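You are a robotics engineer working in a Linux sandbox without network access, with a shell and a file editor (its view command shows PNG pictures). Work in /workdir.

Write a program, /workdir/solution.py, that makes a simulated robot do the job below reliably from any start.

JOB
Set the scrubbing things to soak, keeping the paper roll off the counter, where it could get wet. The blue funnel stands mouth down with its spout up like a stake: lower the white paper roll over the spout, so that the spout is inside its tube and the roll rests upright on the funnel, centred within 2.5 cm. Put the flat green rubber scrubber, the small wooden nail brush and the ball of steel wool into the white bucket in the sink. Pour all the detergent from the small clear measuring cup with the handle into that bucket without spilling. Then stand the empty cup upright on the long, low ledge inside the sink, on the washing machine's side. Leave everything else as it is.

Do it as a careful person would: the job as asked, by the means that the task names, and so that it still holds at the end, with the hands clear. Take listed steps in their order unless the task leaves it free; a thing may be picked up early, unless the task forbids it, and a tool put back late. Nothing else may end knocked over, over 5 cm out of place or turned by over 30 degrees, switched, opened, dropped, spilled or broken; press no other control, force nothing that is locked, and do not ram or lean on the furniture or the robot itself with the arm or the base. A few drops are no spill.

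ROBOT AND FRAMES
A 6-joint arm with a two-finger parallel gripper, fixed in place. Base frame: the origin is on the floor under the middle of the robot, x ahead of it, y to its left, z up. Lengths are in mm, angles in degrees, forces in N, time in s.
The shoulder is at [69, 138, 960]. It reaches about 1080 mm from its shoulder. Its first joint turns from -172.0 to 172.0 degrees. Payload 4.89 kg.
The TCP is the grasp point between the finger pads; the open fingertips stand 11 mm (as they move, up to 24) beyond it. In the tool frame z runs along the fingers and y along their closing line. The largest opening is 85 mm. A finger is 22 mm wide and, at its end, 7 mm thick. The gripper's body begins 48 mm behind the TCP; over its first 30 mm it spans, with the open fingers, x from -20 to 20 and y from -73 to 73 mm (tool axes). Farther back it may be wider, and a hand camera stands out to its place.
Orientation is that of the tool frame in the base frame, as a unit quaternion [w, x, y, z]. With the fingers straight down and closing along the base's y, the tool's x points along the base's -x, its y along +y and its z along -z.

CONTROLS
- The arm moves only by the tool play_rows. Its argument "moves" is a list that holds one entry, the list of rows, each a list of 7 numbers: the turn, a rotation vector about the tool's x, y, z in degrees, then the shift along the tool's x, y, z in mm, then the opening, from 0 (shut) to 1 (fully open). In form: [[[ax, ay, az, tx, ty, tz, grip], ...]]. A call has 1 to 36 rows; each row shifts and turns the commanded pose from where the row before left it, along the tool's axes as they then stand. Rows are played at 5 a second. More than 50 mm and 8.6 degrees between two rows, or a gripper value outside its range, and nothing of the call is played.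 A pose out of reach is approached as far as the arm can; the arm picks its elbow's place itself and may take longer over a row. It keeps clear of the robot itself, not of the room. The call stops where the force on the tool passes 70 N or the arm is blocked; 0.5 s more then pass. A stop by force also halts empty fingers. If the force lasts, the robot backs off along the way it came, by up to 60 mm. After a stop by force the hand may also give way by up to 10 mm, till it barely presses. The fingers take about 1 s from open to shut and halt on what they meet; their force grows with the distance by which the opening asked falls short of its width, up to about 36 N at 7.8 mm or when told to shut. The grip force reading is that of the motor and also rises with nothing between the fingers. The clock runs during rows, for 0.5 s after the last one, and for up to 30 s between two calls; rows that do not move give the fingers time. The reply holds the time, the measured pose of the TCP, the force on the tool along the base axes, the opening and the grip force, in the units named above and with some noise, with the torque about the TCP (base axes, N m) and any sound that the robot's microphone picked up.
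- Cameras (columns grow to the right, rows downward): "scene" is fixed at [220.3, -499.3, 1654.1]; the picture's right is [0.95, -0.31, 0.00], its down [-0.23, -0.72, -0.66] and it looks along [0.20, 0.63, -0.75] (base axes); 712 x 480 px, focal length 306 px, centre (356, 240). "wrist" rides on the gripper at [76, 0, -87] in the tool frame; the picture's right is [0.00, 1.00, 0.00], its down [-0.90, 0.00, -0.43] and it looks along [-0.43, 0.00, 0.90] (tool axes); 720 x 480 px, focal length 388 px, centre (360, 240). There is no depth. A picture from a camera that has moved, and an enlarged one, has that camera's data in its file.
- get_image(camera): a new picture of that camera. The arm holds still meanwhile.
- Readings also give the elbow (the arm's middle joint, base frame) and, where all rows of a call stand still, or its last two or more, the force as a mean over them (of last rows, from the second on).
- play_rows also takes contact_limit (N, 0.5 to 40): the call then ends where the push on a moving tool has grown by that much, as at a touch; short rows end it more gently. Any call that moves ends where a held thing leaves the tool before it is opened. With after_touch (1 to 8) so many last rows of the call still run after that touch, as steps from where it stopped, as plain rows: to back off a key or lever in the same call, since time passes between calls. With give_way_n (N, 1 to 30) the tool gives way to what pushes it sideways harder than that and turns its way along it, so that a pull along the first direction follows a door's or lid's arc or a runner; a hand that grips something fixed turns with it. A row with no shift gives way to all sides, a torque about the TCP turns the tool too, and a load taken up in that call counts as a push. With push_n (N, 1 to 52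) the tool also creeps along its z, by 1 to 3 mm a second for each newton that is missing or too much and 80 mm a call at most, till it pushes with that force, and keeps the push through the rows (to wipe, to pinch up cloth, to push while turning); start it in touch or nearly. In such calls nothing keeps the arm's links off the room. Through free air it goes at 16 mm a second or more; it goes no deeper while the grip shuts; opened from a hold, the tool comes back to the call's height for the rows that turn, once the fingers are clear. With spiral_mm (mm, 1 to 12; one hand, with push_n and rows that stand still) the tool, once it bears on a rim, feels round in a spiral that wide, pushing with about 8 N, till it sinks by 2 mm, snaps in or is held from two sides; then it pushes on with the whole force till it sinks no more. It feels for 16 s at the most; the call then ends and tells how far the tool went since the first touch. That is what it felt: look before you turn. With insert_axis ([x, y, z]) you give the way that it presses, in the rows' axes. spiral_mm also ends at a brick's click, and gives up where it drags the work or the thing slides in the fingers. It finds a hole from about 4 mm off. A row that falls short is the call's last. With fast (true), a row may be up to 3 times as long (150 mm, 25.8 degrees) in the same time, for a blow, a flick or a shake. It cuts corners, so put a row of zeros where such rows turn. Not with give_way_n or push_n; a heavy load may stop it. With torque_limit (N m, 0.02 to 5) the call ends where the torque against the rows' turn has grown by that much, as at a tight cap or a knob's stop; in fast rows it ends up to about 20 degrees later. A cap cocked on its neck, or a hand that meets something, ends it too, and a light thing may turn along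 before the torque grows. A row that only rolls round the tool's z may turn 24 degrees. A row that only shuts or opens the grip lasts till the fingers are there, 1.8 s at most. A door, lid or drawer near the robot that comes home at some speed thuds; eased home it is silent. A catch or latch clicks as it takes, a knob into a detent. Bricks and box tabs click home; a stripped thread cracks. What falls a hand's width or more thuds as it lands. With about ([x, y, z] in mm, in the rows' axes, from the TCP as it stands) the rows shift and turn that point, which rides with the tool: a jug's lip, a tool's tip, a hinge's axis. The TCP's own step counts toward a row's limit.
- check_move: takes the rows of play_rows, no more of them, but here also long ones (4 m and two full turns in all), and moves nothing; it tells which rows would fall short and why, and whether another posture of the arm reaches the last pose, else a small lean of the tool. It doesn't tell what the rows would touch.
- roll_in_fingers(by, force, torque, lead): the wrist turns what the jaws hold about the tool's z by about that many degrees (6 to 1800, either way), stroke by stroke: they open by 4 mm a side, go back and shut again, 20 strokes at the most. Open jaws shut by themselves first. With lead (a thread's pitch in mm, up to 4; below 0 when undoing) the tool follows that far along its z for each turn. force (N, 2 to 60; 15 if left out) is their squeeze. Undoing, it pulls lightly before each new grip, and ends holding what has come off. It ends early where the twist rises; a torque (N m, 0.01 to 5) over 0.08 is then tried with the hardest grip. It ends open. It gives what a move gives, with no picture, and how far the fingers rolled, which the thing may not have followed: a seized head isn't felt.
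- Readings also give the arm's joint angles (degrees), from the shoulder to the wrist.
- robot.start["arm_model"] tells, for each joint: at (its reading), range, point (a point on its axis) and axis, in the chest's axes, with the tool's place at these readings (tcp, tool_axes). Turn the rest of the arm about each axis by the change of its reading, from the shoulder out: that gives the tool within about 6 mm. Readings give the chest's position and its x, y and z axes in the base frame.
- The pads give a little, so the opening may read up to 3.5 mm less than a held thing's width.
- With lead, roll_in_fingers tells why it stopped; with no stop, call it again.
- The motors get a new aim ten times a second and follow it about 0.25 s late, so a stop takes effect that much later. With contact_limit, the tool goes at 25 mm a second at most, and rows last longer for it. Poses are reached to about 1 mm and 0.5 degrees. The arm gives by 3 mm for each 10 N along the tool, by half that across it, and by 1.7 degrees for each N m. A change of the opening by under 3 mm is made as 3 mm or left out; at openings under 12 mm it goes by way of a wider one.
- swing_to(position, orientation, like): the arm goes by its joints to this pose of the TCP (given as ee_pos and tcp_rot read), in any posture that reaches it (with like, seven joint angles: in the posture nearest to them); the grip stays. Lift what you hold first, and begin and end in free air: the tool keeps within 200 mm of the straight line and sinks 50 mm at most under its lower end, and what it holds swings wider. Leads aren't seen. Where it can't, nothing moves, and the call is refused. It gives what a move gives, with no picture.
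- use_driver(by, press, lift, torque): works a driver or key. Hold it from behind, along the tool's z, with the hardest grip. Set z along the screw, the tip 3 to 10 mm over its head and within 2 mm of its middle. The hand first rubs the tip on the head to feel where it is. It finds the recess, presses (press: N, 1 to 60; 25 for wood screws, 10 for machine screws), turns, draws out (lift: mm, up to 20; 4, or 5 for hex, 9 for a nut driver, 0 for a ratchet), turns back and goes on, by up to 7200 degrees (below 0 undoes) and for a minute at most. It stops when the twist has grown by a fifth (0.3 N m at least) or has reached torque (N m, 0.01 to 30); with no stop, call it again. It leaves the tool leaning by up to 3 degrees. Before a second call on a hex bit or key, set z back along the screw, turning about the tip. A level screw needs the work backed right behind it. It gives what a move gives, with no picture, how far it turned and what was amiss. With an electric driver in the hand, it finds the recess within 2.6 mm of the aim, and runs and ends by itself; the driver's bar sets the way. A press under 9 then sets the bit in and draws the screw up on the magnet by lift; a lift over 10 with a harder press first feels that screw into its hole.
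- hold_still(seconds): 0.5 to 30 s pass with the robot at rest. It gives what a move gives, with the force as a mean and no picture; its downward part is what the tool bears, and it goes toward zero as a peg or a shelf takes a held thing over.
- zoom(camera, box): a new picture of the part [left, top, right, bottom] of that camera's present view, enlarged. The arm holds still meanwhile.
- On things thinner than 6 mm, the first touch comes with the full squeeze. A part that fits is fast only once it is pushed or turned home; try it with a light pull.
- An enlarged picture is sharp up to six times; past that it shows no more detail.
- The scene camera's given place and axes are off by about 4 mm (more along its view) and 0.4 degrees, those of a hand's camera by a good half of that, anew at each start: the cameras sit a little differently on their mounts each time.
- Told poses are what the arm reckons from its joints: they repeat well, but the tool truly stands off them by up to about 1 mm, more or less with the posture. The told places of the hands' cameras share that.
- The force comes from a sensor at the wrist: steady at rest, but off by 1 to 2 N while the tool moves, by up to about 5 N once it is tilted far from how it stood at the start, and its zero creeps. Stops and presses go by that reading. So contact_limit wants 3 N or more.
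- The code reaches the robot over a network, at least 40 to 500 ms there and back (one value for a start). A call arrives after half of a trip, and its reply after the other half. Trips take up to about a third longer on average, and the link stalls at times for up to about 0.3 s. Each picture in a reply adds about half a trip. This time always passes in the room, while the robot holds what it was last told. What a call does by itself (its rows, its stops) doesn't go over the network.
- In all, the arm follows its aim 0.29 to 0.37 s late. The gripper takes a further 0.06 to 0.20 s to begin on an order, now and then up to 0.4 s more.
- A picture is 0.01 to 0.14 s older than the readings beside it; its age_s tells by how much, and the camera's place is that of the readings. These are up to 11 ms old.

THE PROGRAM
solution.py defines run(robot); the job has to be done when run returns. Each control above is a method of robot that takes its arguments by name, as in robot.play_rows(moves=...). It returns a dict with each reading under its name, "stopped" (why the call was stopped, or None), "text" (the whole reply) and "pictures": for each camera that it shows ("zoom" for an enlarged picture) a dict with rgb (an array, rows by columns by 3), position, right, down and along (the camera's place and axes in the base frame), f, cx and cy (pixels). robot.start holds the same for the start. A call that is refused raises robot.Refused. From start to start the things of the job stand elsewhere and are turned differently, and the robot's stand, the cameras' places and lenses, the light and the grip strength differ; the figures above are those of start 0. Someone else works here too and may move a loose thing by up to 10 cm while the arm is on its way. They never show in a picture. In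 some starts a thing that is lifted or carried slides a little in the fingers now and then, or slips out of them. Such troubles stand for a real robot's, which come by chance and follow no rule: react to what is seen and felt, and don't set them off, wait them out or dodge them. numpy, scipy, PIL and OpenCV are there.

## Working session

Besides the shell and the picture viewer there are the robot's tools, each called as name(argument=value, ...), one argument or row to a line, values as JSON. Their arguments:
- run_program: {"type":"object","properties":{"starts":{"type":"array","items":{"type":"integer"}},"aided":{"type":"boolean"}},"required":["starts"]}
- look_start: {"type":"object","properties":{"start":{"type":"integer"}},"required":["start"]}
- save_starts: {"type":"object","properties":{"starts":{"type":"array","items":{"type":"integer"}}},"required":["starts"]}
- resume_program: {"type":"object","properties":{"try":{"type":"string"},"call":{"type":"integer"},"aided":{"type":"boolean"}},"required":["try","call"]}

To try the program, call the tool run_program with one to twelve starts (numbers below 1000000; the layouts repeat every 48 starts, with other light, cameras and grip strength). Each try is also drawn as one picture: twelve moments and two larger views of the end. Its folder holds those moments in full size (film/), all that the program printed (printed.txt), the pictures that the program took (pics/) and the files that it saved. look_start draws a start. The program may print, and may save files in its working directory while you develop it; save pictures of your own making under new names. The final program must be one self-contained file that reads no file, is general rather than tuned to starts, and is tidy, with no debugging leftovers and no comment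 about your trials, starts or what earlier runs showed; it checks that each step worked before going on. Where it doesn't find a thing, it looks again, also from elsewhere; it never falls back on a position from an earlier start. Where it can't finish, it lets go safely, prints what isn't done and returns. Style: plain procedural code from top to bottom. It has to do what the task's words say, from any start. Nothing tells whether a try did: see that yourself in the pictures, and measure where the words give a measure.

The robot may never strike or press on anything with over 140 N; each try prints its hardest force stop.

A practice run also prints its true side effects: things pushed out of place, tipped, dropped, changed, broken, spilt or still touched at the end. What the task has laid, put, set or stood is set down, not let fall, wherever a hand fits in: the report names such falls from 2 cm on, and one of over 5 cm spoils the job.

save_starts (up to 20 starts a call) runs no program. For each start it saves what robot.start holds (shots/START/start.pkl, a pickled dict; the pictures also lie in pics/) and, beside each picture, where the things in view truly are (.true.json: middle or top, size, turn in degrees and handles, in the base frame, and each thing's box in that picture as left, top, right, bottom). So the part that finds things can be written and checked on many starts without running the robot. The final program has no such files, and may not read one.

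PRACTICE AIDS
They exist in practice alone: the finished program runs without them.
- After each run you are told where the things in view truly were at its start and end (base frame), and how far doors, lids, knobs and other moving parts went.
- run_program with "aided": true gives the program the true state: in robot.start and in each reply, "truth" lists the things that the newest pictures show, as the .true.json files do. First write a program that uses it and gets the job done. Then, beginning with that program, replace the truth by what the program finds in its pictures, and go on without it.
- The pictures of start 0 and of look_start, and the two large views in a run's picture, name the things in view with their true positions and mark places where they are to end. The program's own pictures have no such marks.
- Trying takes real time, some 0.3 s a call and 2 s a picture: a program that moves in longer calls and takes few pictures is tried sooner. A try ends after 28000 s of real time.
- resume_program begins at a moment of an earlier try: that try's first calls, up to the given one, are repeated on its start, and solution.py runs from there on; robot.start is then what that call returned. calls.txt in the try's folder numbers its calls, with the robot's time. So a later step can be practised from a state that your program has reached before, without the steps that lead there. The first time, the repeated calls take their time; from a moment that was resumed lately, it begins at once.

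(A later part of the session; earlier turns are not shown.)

```bash
cd /workdir && cat solution.py | head -700
```

```text
"""Set the scrubbing things to soak, with the paper roll stood on the funnel.

Lengths are in mm, angles in degrees, forces in N; poses are 4x4 matrices. All places are
in the sink's frame, which is found from the pictures: its origin is on the floor under the
middle of the ledge, x points to the back wall, y away from the washing machine, z up.
"""
from contextlib import suppress
from itertools import islice, product
from types import SimpleNamespace

import cv2
import numpy as np
from scipy.ndimage import gaussian_filter, map_coordinates
from scipy.optimize import least_squares
from scipy.spatial.transform import Rotation

X, Y, Z = np.eye(3)
S = SimpleNamespace()                      # what is known about the robot and the room


class Trouble(Exception):
    """A step did not work out."""


class NoWay(Trouble):
    """The arm has no clear way to where it should go; nothing has moved."""


class Hopeless(Trouble):
    """Trying the step again would not help."""


# ---------------------------------------------------------------- geometry

def turn(axis, degrees):
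    """The pose(s) turned about an axis through the origin."""
    vector = np.radians(degrees)[..., None] * np.asarray(axis, float)
    pose = np.broadcast_to(np.eye(4), vector.shape[:-1] + (4, 4)).copy()
    matrices = Rotation.from_rotvec(vector.reshape(-1, 3)).as_matrix()
    pose[..., :3, :3] = matrices.reshape(vector.shape[:-1] + (3, 3))
    return pose


def shift(x, y=None, z=None):
    """The pose(s) shifted by a vector, or by its three parts."""
    vector = np.asarray(x, float) if y is None else np.stack(np.broadcast_arrays(x, y, z), -1)
    pose = np.broadcast_to(np.eye(4), vector.shape[:-1] + (4, 4)).copy()
    pose[..., :3, 3] = vector
    return pose


def place(pose):
    return pose[..., :3, 3]


def moved(pose, points):
    """Points (M, 3), given in the frame(s) `pose`, in the outer frame."""
    return np.asarray(points, float) @ np.swapaxes(pose[..., :3, :3], -1, -2) + place(pose)[..., None, :]


def inverse(pose):
    return np.linalg.inv(pose)


def norm(vectors):
    return np.sqrt((np.asarray(vectors) ** 2).sum(-1))


def heading(vector):
    return np.degrees(np.arctan2(vector[..., 1], vector[..., 0]))


def tilt(pose):
    """How far the z axis of the pose(s) is from upright."""
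    return np.degrees(np.arccos(np.clip(pose[..., 2, 2], -1, 1)))


def grid(*axes):
    """Every combination of the given values, as one flat array for each axis."""
    return [a.ravel() for a in np.meshgrid(*[np.asarray(a, float) for a in axes], indexing="ij")]


def hand(yaw, lean=0.0, sway=0.0):
    """Fingers down and closing along `yaw`, then leant about that line and swayed across it."""
    return turn(Z, np.asarray(yaw) - 90) @ turn(Y, 180 - np.asarray(lean)) @ turn(X, sway)


def outline(half_x, half_y, radius, z=0.0, count=48):
    """Points round a rounded oblong, their tangents and their outward directions."""
    a = np.linspace(0, 2 * np.pi, 361)[:-1] + 0.001
    circle = np.c_[np.cos(a), np.sin(a)]
    dense = radius * circle + np.sign(circle) * [half_x - radius, half_y - radius]
    dense = np.vstack([dense, dense[:1]])
    way = np.r_[0, np.cumsum(norm(np.diff(dense, axis=0)))]
    at = np.linspace(0, way[-1], count, endpoint=False)
    x, y, a = (np.interp(at, way, part) for part in (*dense.T, np.r_[a, a[0] + 2 * np.pi]))
    return np.c_[x, y, 0 * x + z], np.c_[-np.sin(a), np.cos(a), 0 * a], np.c_[np.cos(a), np.sin(a), 0 * a]


# ---------------------------------------------------------------- the arm

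UPPER_ARM, FOREARM, SIDE_STEP, WRIST, HAND = 425.0, 392.0, 134.0, 100.0, 242.0
JOINT_LOW = np.array([-169, -94, 6, -65, 19, -174.5])
JOINT_HIGH = np.array([169, 111, 163, 272, 147, 174.5])
LEEWAY = 6.0                               # kept from these limits wherever the hand has work to do
OPEN, CAMERA_BALL = 85.0, (80, 0, -97, 22)
MAST = np.array([(-135, -180, -160, -135, -180, 560, 30),    # rods in the frame of the first joint
                 (-120, -130, 570, -95, -160, 595, 88)], float)


def joints(poses, leeway=0.0):
    """Elbow-up joint angles for tool poses; NaN where a pose is out of reach."""
    local = inverse(S.arm) @ poses
    x, z = local[..., :3, 0], local[..., :3, 2]
    wrist = place(local) - HAND * z
    with np.errstate(invalid="ignore"):
        pan = np.arctan2(wrist[..., 1], wrist[..., 0]) - np.arcsin(SIDE_STEP / norm(wrist[..., :2]))
        ahead = np.stack([np.cos(pan), np.sin(pan), 0 * pan], -1)
        swing = np.arccos(np.clip((z * np.cross(Z, ahead)).sum(-1), -1, 1))
        pitch = np.arctan2(-(z * ahead).sum(-1), -z[..., 2])
        link = ahead * np.cos(pitch)[..., None] - Z * np.sin(pitch)[..., None]
        out, up = ((wrist - WRIST * link) * ahead).sum(-1), (wrist - WRIST * link)[..., 2]
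        elbow = np.arccos((out ** 2 + up ** 2 - UPPER_ARM ** 2 - FOREARM ** 2) / (2 * UPPER_ARM * FOREARM))
        lift = np.arctan2(out, up) - np.arctan2(FOREARM * np.sin(elbow), UPPER_ARM + FOREARM * np.cos(elbow))
        roll = np.arctan2((x * np.cross(link, z)).sum(-1), -(x * link).sum(-1))
        angles = np.degrees(np.stack([pan, lift, elbow, lift + elbow - pitch, swing, roll], -1))
        angles[~((angles > JOINT_LOW + leeway) & (angles < JOINT_HIGH - leeway)).all(-1)] = np.nan
    return angles


def reachable(poses):
    return ~np.isnan(joints(poses)[..., 0])


def rod(start, end, radius, count):
    """A row of balls (x, y, z, radius)."""
    return np.c_[np.linspace(start, end, count), np.full(count, radius)]


def tip_reach(opening):
    """How far the fingertips stand beyond the TCP."""
    return np.sqrt(57.0 ** 2 - (opening / 2 - 6) ** 2) - 33


def hand_balls(opening):
    """Balls that fill the hand in the tool's frame, and the room that each would like to have."""
    h, tip = opening / 2, tip_reach(opening)
    pads = [(x, h + y, tip - z, 0.5) for x in (0, 10.5) for y in (0.5, 7) for z in (0.5, 9, 18)]
    pads += [(5, h + 10.5, tip - z, 2.5) for z in (9, 18, 28)] + [(8, h + 4, tip - 28, 3.5)]
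    links = [(8, h + 10, tip - 43, 7), (7, h + 26, tip - 48, 8), (5, 40 + 0.63 * h, -43 - 0.42 * h, 8),
             (5, 54 + 0.26 * h, -62 - 0.52 * h, 8), (13, h + 4, tip - 55, 7), (13, 9 + h / 2, -60, 7),
             (0, 24, -80, 20), (0, 48, -72, 12)]
    quarter = np.array(pads + links)
    wish = np.r_[np.full(len(pads), 4.0), np.full(len(links), 10.0)]
    body = np.array([(0, 0, -67, 20), (0, 0, -122, 42), (0, 0, -155, 41), CAMERA_BALL,
                     (52, 0, -115, 12), (-44, 0, -100, 27)])
    balls = np.vstack([quarter * [sx, sy, 1, 1] for sx in (1, -1) for sy in (1, -1)] + [body])
    balls, first = np.unique(balls, axis=0, return_index=True)
    return balls, np.r_[np.tile(wish, 4), np.full(len(body), 14.0)][first]


LINK_BALLS = (np.vstack([rod((0, 138, 200), (0, 138, 425), 58, 4), rod((0, 10, 425), (0, 150, 425), 64, 3)]),
              rod((0, 4, 20), (0, 4, 406), 56, 11),
              np.vstack([rod((0, -20, 0), (0, 134, 0), 43, 7), rod((-24, 134, 0), (100, 134, 0), 43, 5)]),
              rod((0, 0, -268), (0, 0, -185), 42, 4))
FOREARM_BALLS = slice(len(LINK_BALLS[0]), len(LINK_BALLS[0]) + len(LINK_BALLS[1]))


def robot_balls(poses, opening, load):
    """Centres (N, M, 3), radii and wished-for room of balls that fill the arm, hand and load."""
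    q = joints(poses)
    upper = S.arm @ turn(Z, q[:, 0]) @ turn(Y, q[:, 1])
    fore = upper @ shift(0, 0, UPPER_ARM) @ turn(Y, q[:, 2])
    wrist = fore @ shift(0, 0, FOREARM) @ turn(Y, -q[:, 3])
    parts = [(pose, balls, np.full(len(balls), 20.0)) for pose, balls in zip((upper, fore, wrist, poses), LINK_BALLS)]
    parts.append((poses, *hand_balls(opening)))
    if load is not None:
        parts.append((poses, load, np.full(len(load), 5.0)))
    centres = np.concatenate([moved(pose, balls[:, :3]) for pose, balls, _ in parts], 1)
    return centres, np.concatenate([b[:, 3] for _, b, _ in parts]), np.concatenate([w for _, _, w in parts])


# ---------------------------------------------------------------- the room and the things

COUNTER, SINK_RIM, LEDGE, SINK_FLOOR, BUCKET_FLOOR, BUCKET_RIM = 914.0, 928.0, 828.0, 622.0, 627.0, 878.0
SINK_MIDDLE = np.array([74.0, 236.3])
ROLL_RADIUS, TUBE_RADIUS, ROLL_HEIGHT, FUNNEL_HEIGHT = 56.0, 20.3, 230.0, 125.0
ROLL_WALL = 45.0                           # the opening at which the fingers just clear its wall
ROLL_SQUASH = 0.19                         # the share of its width that the roll loses in the fingers
CUP_HEIGHT, CUP_MOUTH, CUP_FOOT = 86.0, (36.5, 22.5), (32.0, 19.5)
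DETERGENT = 18.0                           # about how high it stands in the cup
SEAT, POUR_ANGLE = 969.0, 120.0            # where the roll rests on the funnel; how far the cup is tipped
SQUEEZED = {"roll": 31.0, "scrubber": 60.0, "brush": 35.0, "wool": 42.0, "cup": 40.0}   # in the grip
SCRUBBING = ("scrubber", "brush", "wool")
FAR = 3000.0
FIXED_BOXES = np.array([                                     # x, y and z from and to
    (-251, -160, -224, FAR, 0, COUNTER), (-209, -162, -55, 528, 0, SINK_RIM),       # front of the sink
    (-251, FAR, -224, -45, 0, COUNTER), (-251, FAR, 515, FAR, 0, COUNTER),          # counter beside it
    (220, 353, 140, 510, 0, SINK_RIM), (305, 353, -45, 510, 0, SINK_RIM),           # tap deck and back rim
    (340, FAR, -224, FAR, 0, COUNTER), (195, FAR, -224, 150, 0, LEDGE + 3),
    (-251, FAR, -224, 35, 0, LEDGE), (-251, FAR, -224, FAR, 0, SINK_FLOOR),
    (380, FAR, -224, FAR, 0, 1016), (-251, FAR, 688, FAR, 0, 1016),                 # splashbacks
    (400, FAR, -FAR, FAR, 0, FAR), (-FAR, FAR, 708, FAR, 0, FAR),                   # walls
    (33, 95, 673, FAR, 1186, 1246), (24, 104, 698, FAR, 1105, 1240),                # night light and outlet
    (-700, -120, 672, FAR, 1220, FAR),                                              # picture frame
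    (-700, FAR, -FAR, -254, 0, 940), (-80, FAR, -FAR, -258, 0, 1105),               # washing machine
    (250, 305, 256, 420, 0, 945)], float)                                           # base of the tap
FIXED_RODS = np.array([                                      # two ends and a radius
    (276, 339, 945, 270, 335, 1008, 16), (270, 335, 1008, 240, 314, 1036, 16),      # spout
    (240, 314, 1036, 180, 274, 1040, 16), (180, 274, 1040, 148, 251, 1014, 18),
    (276, 390, 945, 276, 390, 968, 25), (273, 392, 993, 273, 450, 996, 10),         # tap handles
    (277, 288, 945, 277, 288, 968, 25), (277, 286, 993, 282, 224, 996, 10),
    (162, 19, 830, 162, 19, 935, 22), (190, 19, 830, 190, 19, 935, 22),             # soap bottles
    (176, 19, 935, 170, 19, 975, 24), (251, 53, 830, 246, 53, 968, 36)], float)
HANDLE_LINE = np.array([(0, -140, 872), (112, -140, 884), (175, -86, 888), (180, 0, 889),
                        (175, 86, 888), (112, 140, 884), (0, 140, 872)], float)     # the bucket's handle

# Each loose thing as a stack of slabs in its own frame (origin under its middle):
# half length, half width, corner radius, bottom, top.
SLABS = {"roll": [(56, 56, 56, 0, ROLL_HEIGHT)],
         "funnel": [(57.5, 57.5, 57.5, 0, 30), (38, 38, 38, 30, 55), (12, 12, 12, 55, FUNNEL_HEIGHT)],
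         "scrubber": [(46, 33, 28, 0, 14)],
         "brush": [(47.5, 18, 10, 0, 34)],
         "wool": [(37, 37, 37, 0, 35)],
         "cup": [(34.5, 21.3, 20, 0, 43), (36.5, 22.5, 21, 43, CUP_HEIGHT)],
         "unseen": [(320, 90, 10, 0, ROLL_HEIGHT)],          # where the roll may be until it is found
         "berth": [(76, 76, 76, 0, ROLL_HEIGHT + 20)]}       # kept free round the roll on the funnel


def meet(*distances):
    """Distance to the common part of solids whose faces are square to one another."""
    outside = np.sqrt(sum(np.maximum(d, 0) ** 2 for d in distances))
    return outside + np.minimum(np.maximum.reduce(distances), 0)


def rounded(x, y, half_x, half_y, radius):
    return meet(abs(x) - half_x + radius, abs(y) - half_y + radius) - radius


def rod_distance(points, start, end, radius):
    span = end - start
    along = np.clip((points - start) @ span / (span @ span), 0, 1)
    return norm(points - start - along[:, None] * span) - radius


def room_distance(points, without=()):
    """Distance from points (M, 3) to the nearest surface; below zero inside something."""
    x, y, z = points.T
    side = abs(y - SINK_MIDDLE[1]) + 0.0004 * (x - SINK_MIDDLE[0]) ** 2
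    best = meet(np.maximum(275.5 - 0.09 * np.maximum(911 - z, 0) - side, side - 312), abs(x - 72) - 281, z - SINK_RIM)
    for x0, x1, y0, y1, _, z1 in FIXED_BOXES[FIXED_BOXES[:, 4] == 0]:
        best = np.minimum(best, meet(np.maximum(x0 - x, x - x1), np.maximum(y0 - y, y - y1), z - z1))
    for x0, x1, y0, y1, z0, z1 in FIXED_BOXES[FIXED_BOXES[:, 4] > 0]:
        best = np.minimum(best, meet(np.maximum(x0 - x, x - x1), y0 - y, np.maximum(z0 - z, z - z1)))
    for row in MAST:
        best = np.minimum(best, rod_distance(points, *moved(S.arm, row[:6].reshape(2, 3)), row[6]))
    low = np.flatnonzero(z < 1140)
    rods = [(r[:3], r[3:6], r[6]) for r in FIXED_RODS]
    if "bucket" in S.things:
        line = moved(S.things["bucket"], HANDLE_LINE)
        rods += [(a, b, 17) for a, b in zip(line, line[1:])]
        u, v, w = moved(inverse(S.things["bucket"]), points[low]).T
        rise = np.clip((w - BUCKET_FLOOR) / (BUCKET_RIM - BUCKET_FLOOR), 0, 1)
        wall = rounded(u, v, 137 + 42 * rise, 101 + 21 * rise, 50 + 48 * rise)
        shell = np.minimum(meet(abs(wall) - 5, w - BUCKET_RIM - 2), meet(wall, w - BUCKET_FLOOR))
        best[low] = np.minimum(best[low], shell)
    best[low] = np.minimum.reduce([best[low]] + [rod_distance(points[low], *r) for r in rods])
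    for name in SLABS.keys() & S.things.keys() - set(without):
        u, v, w = moved(inverse(S.things[name]), points).T
        for half_x, half_y, radius, bottom, top in SLABS[name]:
            best = np.minimum(best, meet(rounded(u, v, half_x, half_y, radius), np.maximum(bottom - w, w - top)))
    return best


def crowding(poses, opening, load=None, without=(), spare=0.0):
    """For tool poses of any shape: the least gap to the room, and a cost for too little room."""
    flat = poses.reshape(-1, 4, 4)
    gap, cost = np.full(len(flat), -FAR), np.full(len(flat), np.inf)
    usable = np.flatnonzero(reachable(flat))
    for first in range(0, len(usable), 200):
        part = usable[first:first + 200]
        centres, radii, wish = robot_balls(flat[part], opening, load)
        gaps = room_distance(centres.reshape(-1, 3), without).reshape(len(part), -1) - radii
        lens = moved(flat[part], [CAMERA_BALL[:3]])
        gaps[:, FOREARM_BALLS] = np.minimum(gaps[:, FOREARM_BALLS], norm(centres[:, FOREARM_BALLS] - lens) - 75)
        gap[part] = gaps.min(1)
        want = np.maximum(1 - gaps / (wish + spare), 0) ** 2
        cost[part] = 10 * want.max(1) + 0.2 * want.sum(1)
    return gap.reshape(poses.shape[:-2]), cost.reshape(poses.shape[:-2])


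# ---------------------------------------------------------------- moving

BRISK, CAREFUL, GENTLE, SLOW = (45.0, 8.0), (28.0, 6.0), (12.0, 4.0), (8.0, 2.5)    # mm and degrees for each row
< truncated lines 295-396 >
...imit=limit)["stopped"]
        if stopped and "arm was blocked" in stopped:
            raise Trouble("the arm met something")
        if stopped:
            return True
    return False


def set_opening(opening):
    S.opening = float(np.clip(opening, 0, OPEN))
    note(S.robot.play_rows(moves=[[[0, 0, 0, 0, 0, 0, S.opening / OPEN]]]))
    return S.width


def pause(seconds):
    return note(S.robot.hold_still(seconds=seconds))


def unbroken(paths, leeway=0.0):
    """Whether the arm can follow each path (..., N, 4, 4) without a jump of a joint."""
    with np.errstate(invalid="ignore"):
        return (abs(np.diff(joints(paths, leeway), axis=-2)) < 60).all((-1, -2))


def steeper(pose, degrees):
    """The pose with the fingers pointing nearer to straight down by that much at most."""
    axis = np.cross(Z, pose[:3, 2])
    return pose @ turn(pose[:3, :3].T @ axis / (norm(axis) + 1e-9), min(degrees, 180 - tilt(pose)))


def routes(start, goal, opening, load):
    """Short ways with room around them, each as a list of paths, the best first. In the later
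    ones the hand leans less for a while, so that the wrist can turn under the forearm."""
    p, q = place(start), place(goal)
    corners = [(p, q)] + [(np.r_[p[:2], max(p[2], z)], np.r_[q[:2], max(q[2], z)]) for z in (1050, 1130, 1220, 1300)]
    corners += [(p + a * (hub - p), q + b * (hub - q))
                for hub in HUBS for a, b in product((0, 0.4, 1), repeat=2) if a or b]
    corners = [(a, b, degrees) for a, b in corners for degrees in (0, 20)]
    corners.sort(key=lambda c: norm(c[0] - p) + norm(c[1] - c[0]) + norm(q - c[1]) + 30 * c[2])
    spin = np.nan_to_num(joints(goal)[5] - joints(start)[5])
    laps = min((0, 1, -1), key=lambda n: abs(np.unwrap(
        heading(between(start, goal, np.linspace(0, 1, 40), n)[:, :3, 1]), period=360)[[0, -1]] @ [-1, 1] + spin))
    end_gap, end_cost = crowding(np.array([start, goal]), opening, load, spare=15)
    end_gap, end_cost = end_gap[np.isfinite(end_cost)].min(initial=FAR), end_cost[np.isfinite(end_cost)].max(initial=0)
    tighter = []
    for a, b, degrees in corners:
        stops = [start, shift(a - p) @ steeper(start, degrees), shift(b - q) @ steeper(goal, degrees), goal]
        paths = [leg(stops[0], stops[1]), leg(stops[1], stops[2], laps), leg(stops[2], stops[3])]
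        way = np.concatenate(paths)
        if not unbroken(way[reachable(way).argmax() if reachable(way)[:6].any() else 0:]):
            continue
        gap, cost = crowding(way[reachable(way)], opening, load, spare=15)
        if gap.min() >= min(8, end_gap - 1):
            paths = [path for path in paths if norm((path[-1] - path[0]).ravel()) > 0.01]
            tighter.append((cost.max() + 0.01 * len(way), paths))
            if cost.max() <= end_cost + 0.05:
                yield tighter.pop(np.argmin([entry[0] for entry in tighter]))[1]
    yield from (paths for _, paths in sorted(tighter, key=lambda entry: entry[0]))


def arm_agrees(path):
    """Whether the arm, which keeps clear of its own body, would follow a path all the way."""
    poses = path[np.linspace(0, len(path) - 1, min(len(path), 36)).round().astype(int)]
    with suppress(S.robot.Refused):
        return "would fall short" not in S.robot.check_move(moves=[rows_for(poses)])
    return True


def travel(way, pace=BRISK):
    """Move to the first pose of a way, by a route that is clear of the room."""
    for paths in islice(routes(S.pose, way[0], max(S.width, S.opening), S.load), 3):
        if arm_agrees(np.concatenate(paths + [way])):
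            return follow(paths, pace)
    raise NoWay("no clear way")


def ways_in(poses, directions, length, count=5):
    """Straight ways (N, count, 4, 4) that come to the poses from `length` along `directions`."""
    return shift(np.asarray(directions)[..., None, :] * np.linspace(length, 0, count)[:, None]) @ poses[:, None]


def back_off(length, pace=CAREFUL):
    """Leave a tight place upward or backward, whichever has more room."""
    directions = np.array([Z, Z - S.pose[:3, 2], -S.pose[:3, 2], 2 * Z - S.pose[:3, 2] + X * -0.8])
    for share in (1, 0.6, 0.3):
        ways = ways_in(np.array([S.pose] * len(directions)), directions / norm(directions)[:, None], share * length, 9)
        cost = crowding(ways[:, :-1], max(S.width, S.opening), S.load)[1].sum(1) + 0.3 * np.arange(len(ways))
        if np.isfinite(cost.min()):
            return glide(ways[cost.argmin(), 0], pace)
    glide(shift(0.3 * length * directions[1] / norm(directions[1])) @ S.pose, pace)


def open_wide():
    """Open the empty hand fully, after backing off if there is no room for that."""
    if S.opening < OPEN and not S.held:
        if crowding(S.pose[None], OPEN)[0][0] < 3:
            back_off(50)
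        set_opening(OPEN)


# ---------------------------------------------------------------- seeing

SINK_SCORE = 0.5                           # how well the rim must show for the sink to count as found


def camera(picture, name):
    """A picture with its colour cast taken out and its camera's pose in the sink's frame."""
    pose = shift(picture["position"])
    pose[:3, :3] = Rotation.from_matrix(np.array([picture[k] for k in ("right", "down", "along")]).T).as_matrix()
    rgb = picture["rgb"].astype(np.float32)
    colours = rgb[::4, ::4].reshape(-1, 3) + 1
    greyish = colours[(colours.min(1) > 40) & (colours.max(1) < 250) & (colours.max(1) < 1.45 * colours.min(1))]
    if len(greyish) > 200:
        rgb /= np.median(greyish / greyish.mean(1, keepdims=True), 0)
    return SimpleNamespace(pose=inverse(S.sink) @ pose @ S.lens[name], on_wrist=name == "wrist", rgb=rgb,
                           light=np.log(rgb.mean(2) + 15), f=picture["f"],
                           centre=np.array([picture["cx"], picture["cy"]]))


def slopes(camera_pose, points):
    """Where points appear for a focal length of one: right and down from the camera's axis."""
    local = moved(inverse(camera_pose), points)
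    return local[..., :2] / np.maximum(local[..., 2:], 1e-3)


def project(cam, points):
    return cam.centre + cam.f * slopes(cam.pose, points)


def behind_fingers(slope):
    return (slope[..., 1] > 0.11) & (abs(slope[..., 0]) > 0.3)


def in_view(cam, points):
    return in_frame(cam, project(cam, points)) & ~(cam.on_wrist & behind_fingers(slopes(cam.pose, points)))


def in_frame(cam, pixels):
    return ((pixels > 2) & (pixels < np.array(cam.rgb.shape[1::-1]) - 2)).all(-1)


def sample(image, pixels):
    return map_coordinates(image, [pixels[..., 1] - 0.5, pixels[..., 0] - 0.5], order=1, mode="nearest")


def snap(name="wrist"):
    return camera(S.robot.get_image(camera=name)["pictures"][name], name)


def top_view(cam, z, low, high, step):
    """The picture laid flat on the level z: colours, places, and which of them are in view."""
    xs, ys = np.arange(low[0], high[0], step), np.arange(low[1], high[1], step)
    points = np.stack(np.broadcast_arrays(xs[:, None], ys[None, :], z), -1)
    pixels = (project(cam, points) - 0.5).clip(-1e4, 1e4).astype(np.float32)
    pixels_per_step = step * cam.f / norm(points.mean((0, 1)) - place(cam.pose))
    smooth = cv2.GaussianBlur(cam.rgb, (0, 0), max(0.4 * pixels_per_step, 0.5))
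    flat = cv2.remap(smooth, pixels[..., 0], pixels[..., 1], cv2.INTER_LINEAR, borderMode=cv2.BORDER_REPLICATE)
    return flat, points, in_view(cam, points)


def edge_normals(cam, points, tangents, outward):
    """For points on edges: their pixels and the directions square to the edges in the picture."""
    pixels = project(cam, points)
    normals = (project(cam, points + 0.01 * tangents) - pixels)[:, ::-1] * [1, -1]
    normals *= np.where(((project(cam, points + 0.01 * outward) - pixels) * normals).sum(1) < 0, -1, 1)[:, None]
    return pixels, normals / np.maximum(norm(normals), 1e-12)[:, None]


def fit_edges(cam, model, spread, reaches, least_step, masked=True):
    """Fit a model to a picture's steps in brightness. model(x) gives edge points, their tangents
    and the directions toward their brighter side; x starts at zero and is expected within
    `spread`. Returns x and the share of the points in view that lie on such a step."""
    x = np.zeros(len(spread))
    for reach in reaches:                                    # mm to either side of the edge
        points, tangents, rising = model(x)
        pixels, normals = edge_normals(cam, points, tangents, rising)
        scale = cam.f / norm(points.mean(0) - place(cam.pose))
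        blur = max(0.7, 0.1 * reach * scale)
        offsets = np.arange(-reach * scale, reach * scale + 0.1, blur / 3)
        probes = pixels[:, None] + offsets[:, None] * normals[:, None]
        smooth = gaussian_filter(cam.light, blur)
        rise = sample(smooth, probes + blur * normals[:, None]) - sample(smooth, probes - blur * normals[:, None])
        targets = probes[np.arange(len(points)), rise.argmax(1)]
        seen = in_view(cam, points) | (not masked)
        found = seen & (rise.max(1) > least_step)

        def misses(v):
            return ((project(cam, model(v)[0]) - targets) * normals).sum(1) / blur

        def residuals(v):                                    # stray edges count less the farther off they are
            miss = misses(v)[found]
            return np.r_[np.sign(miss) * np.sqrt(np.log1p(miss ** 2)), v / spread]

        x = least_squares(residuals, x, x_scale=spread).x
    return x, (found & (abs(misses(x)) < 2)).sum() / max(seen.sum(), 0.3 * len(seen))


def nudge(x):
    """The pose that shifts by x[0], x[1] and turns by x[2] about the vertical."""
    return shift(x[0], x[1], 0) @ turn(Z, x[2])


def placed(pose, points, *directions):
    return (moved(pose, points), *[d @ pose[:3, :3].T for d in directions])


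def finger_edges():
    """The outline of the open finger pads as the wrist camera sees it, in the tool's frame."""
    lines = [((9.8, 43.3, 9.7), (9.8, 48.4, 9.7), Z), ((6.8, 41.8, 9.7), (-5.8, 41.8, 9.7), -Y),
             ((-9.8, 42.1, 4.7), (-9.8, 42.1, -23.5), -Y), ((9.8, 49.9, 8.2), (9.8, 49.9, 3.7), Y),
             ((-9.8, 42.5, -26.5), (-9.8, 44.8, -26.5), -Z)]
    rows = [np.array([point, np.subtract(b, a), out]) * [1, side, 1]
            for a, b, out in lines for side in (1, -1) for point in np.linspace(a, b, 6)]
    return np.swapaxes(rows, 0, 1)


def calibrate(cam):
    """Correct the wrist camera's place on its mount by where the open fingers appear."""
    edges = placed(inverse(cam.pose) @ S.pose, *finger_edges())
    own = SimpleNamespace(**{**vars(cam), "pose": np.eye(4)})
    pixels, normals = edge_normals(own, *edges)
    offsets = np.stack(grid(np.arange(-7, 7.1, 0.4), np.arange(-7, 7.1, 0.4), np.arange(-9, 9.1, 1.5)), 1)
    pixels = project(own, edges[0] + offsets[:, None])
    rise = sample(cam.light, pixels + 1.5 * normals) - sample(cam.light, pixels - 1.5 * normals)
    rough = shift(offsets[rise.clip(-0.3, 0.5).sum(1).argmax()])

    def error(x):
        return rough @ shift(x[:3]) @ turn(X, x[3]) @ turn(Y, x[4]) @ turn(Z, x[5])

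    x, share = fit_edges(own, lambda x: placed(error(x), *edges), np.repeat([3, 0.12], 3), (1.2, 0.7), 0.08, False)
    if share > 0.6:
        S.lens["wrist"], cam.pose = S.lens["wrist"] @ inverse(error(x)), cam.pose @ inverse(error(x))
    S.mount = inverse(S.pose) @ cam.pose


def sink_edges():
    """Edges of the sink's white rim: points, tangents and the directions toward the rim."""
    rows = []
    for x in np.linspace(-190, 330, 36):
        half, slope = 314 - 0.0004 * (x - SINK_MIDDLE[0]) ** 2, -0.0008 * (x - SINK_MIDDLE[0])
        rows += [[(x, SINK_MIDDLE[1] + s * half, 926), (1, s * slope, 0), -s * Y] for s in (1, -1) if x < 230 or s < 0]
    for y in np.linspace(0, 470, 24):
        rows += [[(-205.3 - 0.0095 * y, y, 926), Y, X], [(-165 - 0.0055 * y, y, 926), Y, -X], [(353, y, 926), Y, -X]]
    return np.swapaxes(np.array(rows, float), 0, 1)


def move_sink(correction, cams):
    """Take the sink to stand at `correction` in the frame used so far."""
    back = inverse(correction)
    S.sink, S.arm, S.pose = S.sink @ correction, back @ S.arm, back @ S.pose
    S.things = {name: back @ pose for name, pose in S.things.items()}
    for cam in cams:
        cam.pose = back @ cam.pose


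def search_sink(cams):
    """Find the sink anywhere before the robot by the outline of its rim."""
    step, field = 5.0, 0
    for cam in cams:
        flat, points, seen = top_view(cam, 926, place(S.arm)[:2] - 1400, place(S.arm)[:2] + 1400, step)
        slope = np.stack(np.gradient(gaussian_filter(np.log(flat.mean(2) + 15), 1.0)), -1)
        well_seen = cv2.erode(seen.astype(np.uint8), np.ones((5, 5)))
        field = field + slope / (norm(slope)[..., None] + 0.03) * well_seen[..., None]
    best, edges = (-np.inf, None), sink_edges()
    for yaw in np.arange(-180, 180, 2.0):
        rim, _, inward = placed(turn(Z, yaw), *edges)
        middle = moved(turn(Z, yaw), [[620, -240, 0]])[0] + place(S.arm)
        corner = ((middle[:2] - points[0, 0, :2]) / step).astype(int) - 60
        cells = (rim[:, :2] / step).round().astype(int) + corner
        if cells.min() < 0 or cells.max() + 120 > len(points):
            continue
        score = sum(field[i:i + 120, j:j + 120] @ d[:2] for (i, j), d in zip(cells, inward))
        i, j = np.unravel_index(score.argmax(), score.shape)
        if score[i, j] > best[0]:
            best = score[i, j], nudge([*(points[0, 0, :2] + step * (corner + [i, j])), yaw])
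    move_sink(best[1], cams)
    return best[0] / len(edges[0])


def sink_offset(cam):
    """Where a picture shows the sink in the frame used so far."""
    edges = sink_edges()
    x, share = fit_edges(cam, lambda x: placed(nudge(x), *edges), np.array([10, 10, 2.0]), (14, 7, 4), 0.03)
    return nudge(x * (share > 0.45))


def view_poses(points, eyes):
    """Tool poses that put the wrist camera at one of `eyes` and show `points`, the best first."""
    yaw, lean, sway = grid(np.arange(0, 360, 15), np.arange(-60, 21, 10), (-20, 0, 20))
    turns, eyes = hand(yaw, lean, sway), np.asarray(eyes, float)
    slope = slopes(shift(eyes[:, None] - place(turns @ S.mount)) @ turns @ S.mount, points)
    hidden = behind_fingers(slope * [1.1, 1] + [0, 0.02])
    missed = 1 - ((abs(slope) < [0.85, 0.56]).all(-1) & ~hidden).mean(-1)
    poses = shift(eyes[:, None] - place(turns @ S.mount)) @ turns
    way = abs(joints(poses, LEEWAY) - np.nan_to_num(joints(S.pose))).max(-1)
    cost = np.nan_to_num(10 * missed + way / 200 + 0.4 * np.arange(len(eyes))[:, None], nan=np.inf).ravel()
    order = np.argsort(cost)[:400]
    poses = poses.reshape(-1, 4, 4)[order]
    gap, crowded = crowding(poses, OPEN, spare=20)
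    return poses[[i for i in np.argsort(cost[order] + crowded) if gap[i] > 15]]


def look_at(points, eyes):
    """Bring the wrist camera to where it shows `points` and take a picture."""
    open_wide()
```

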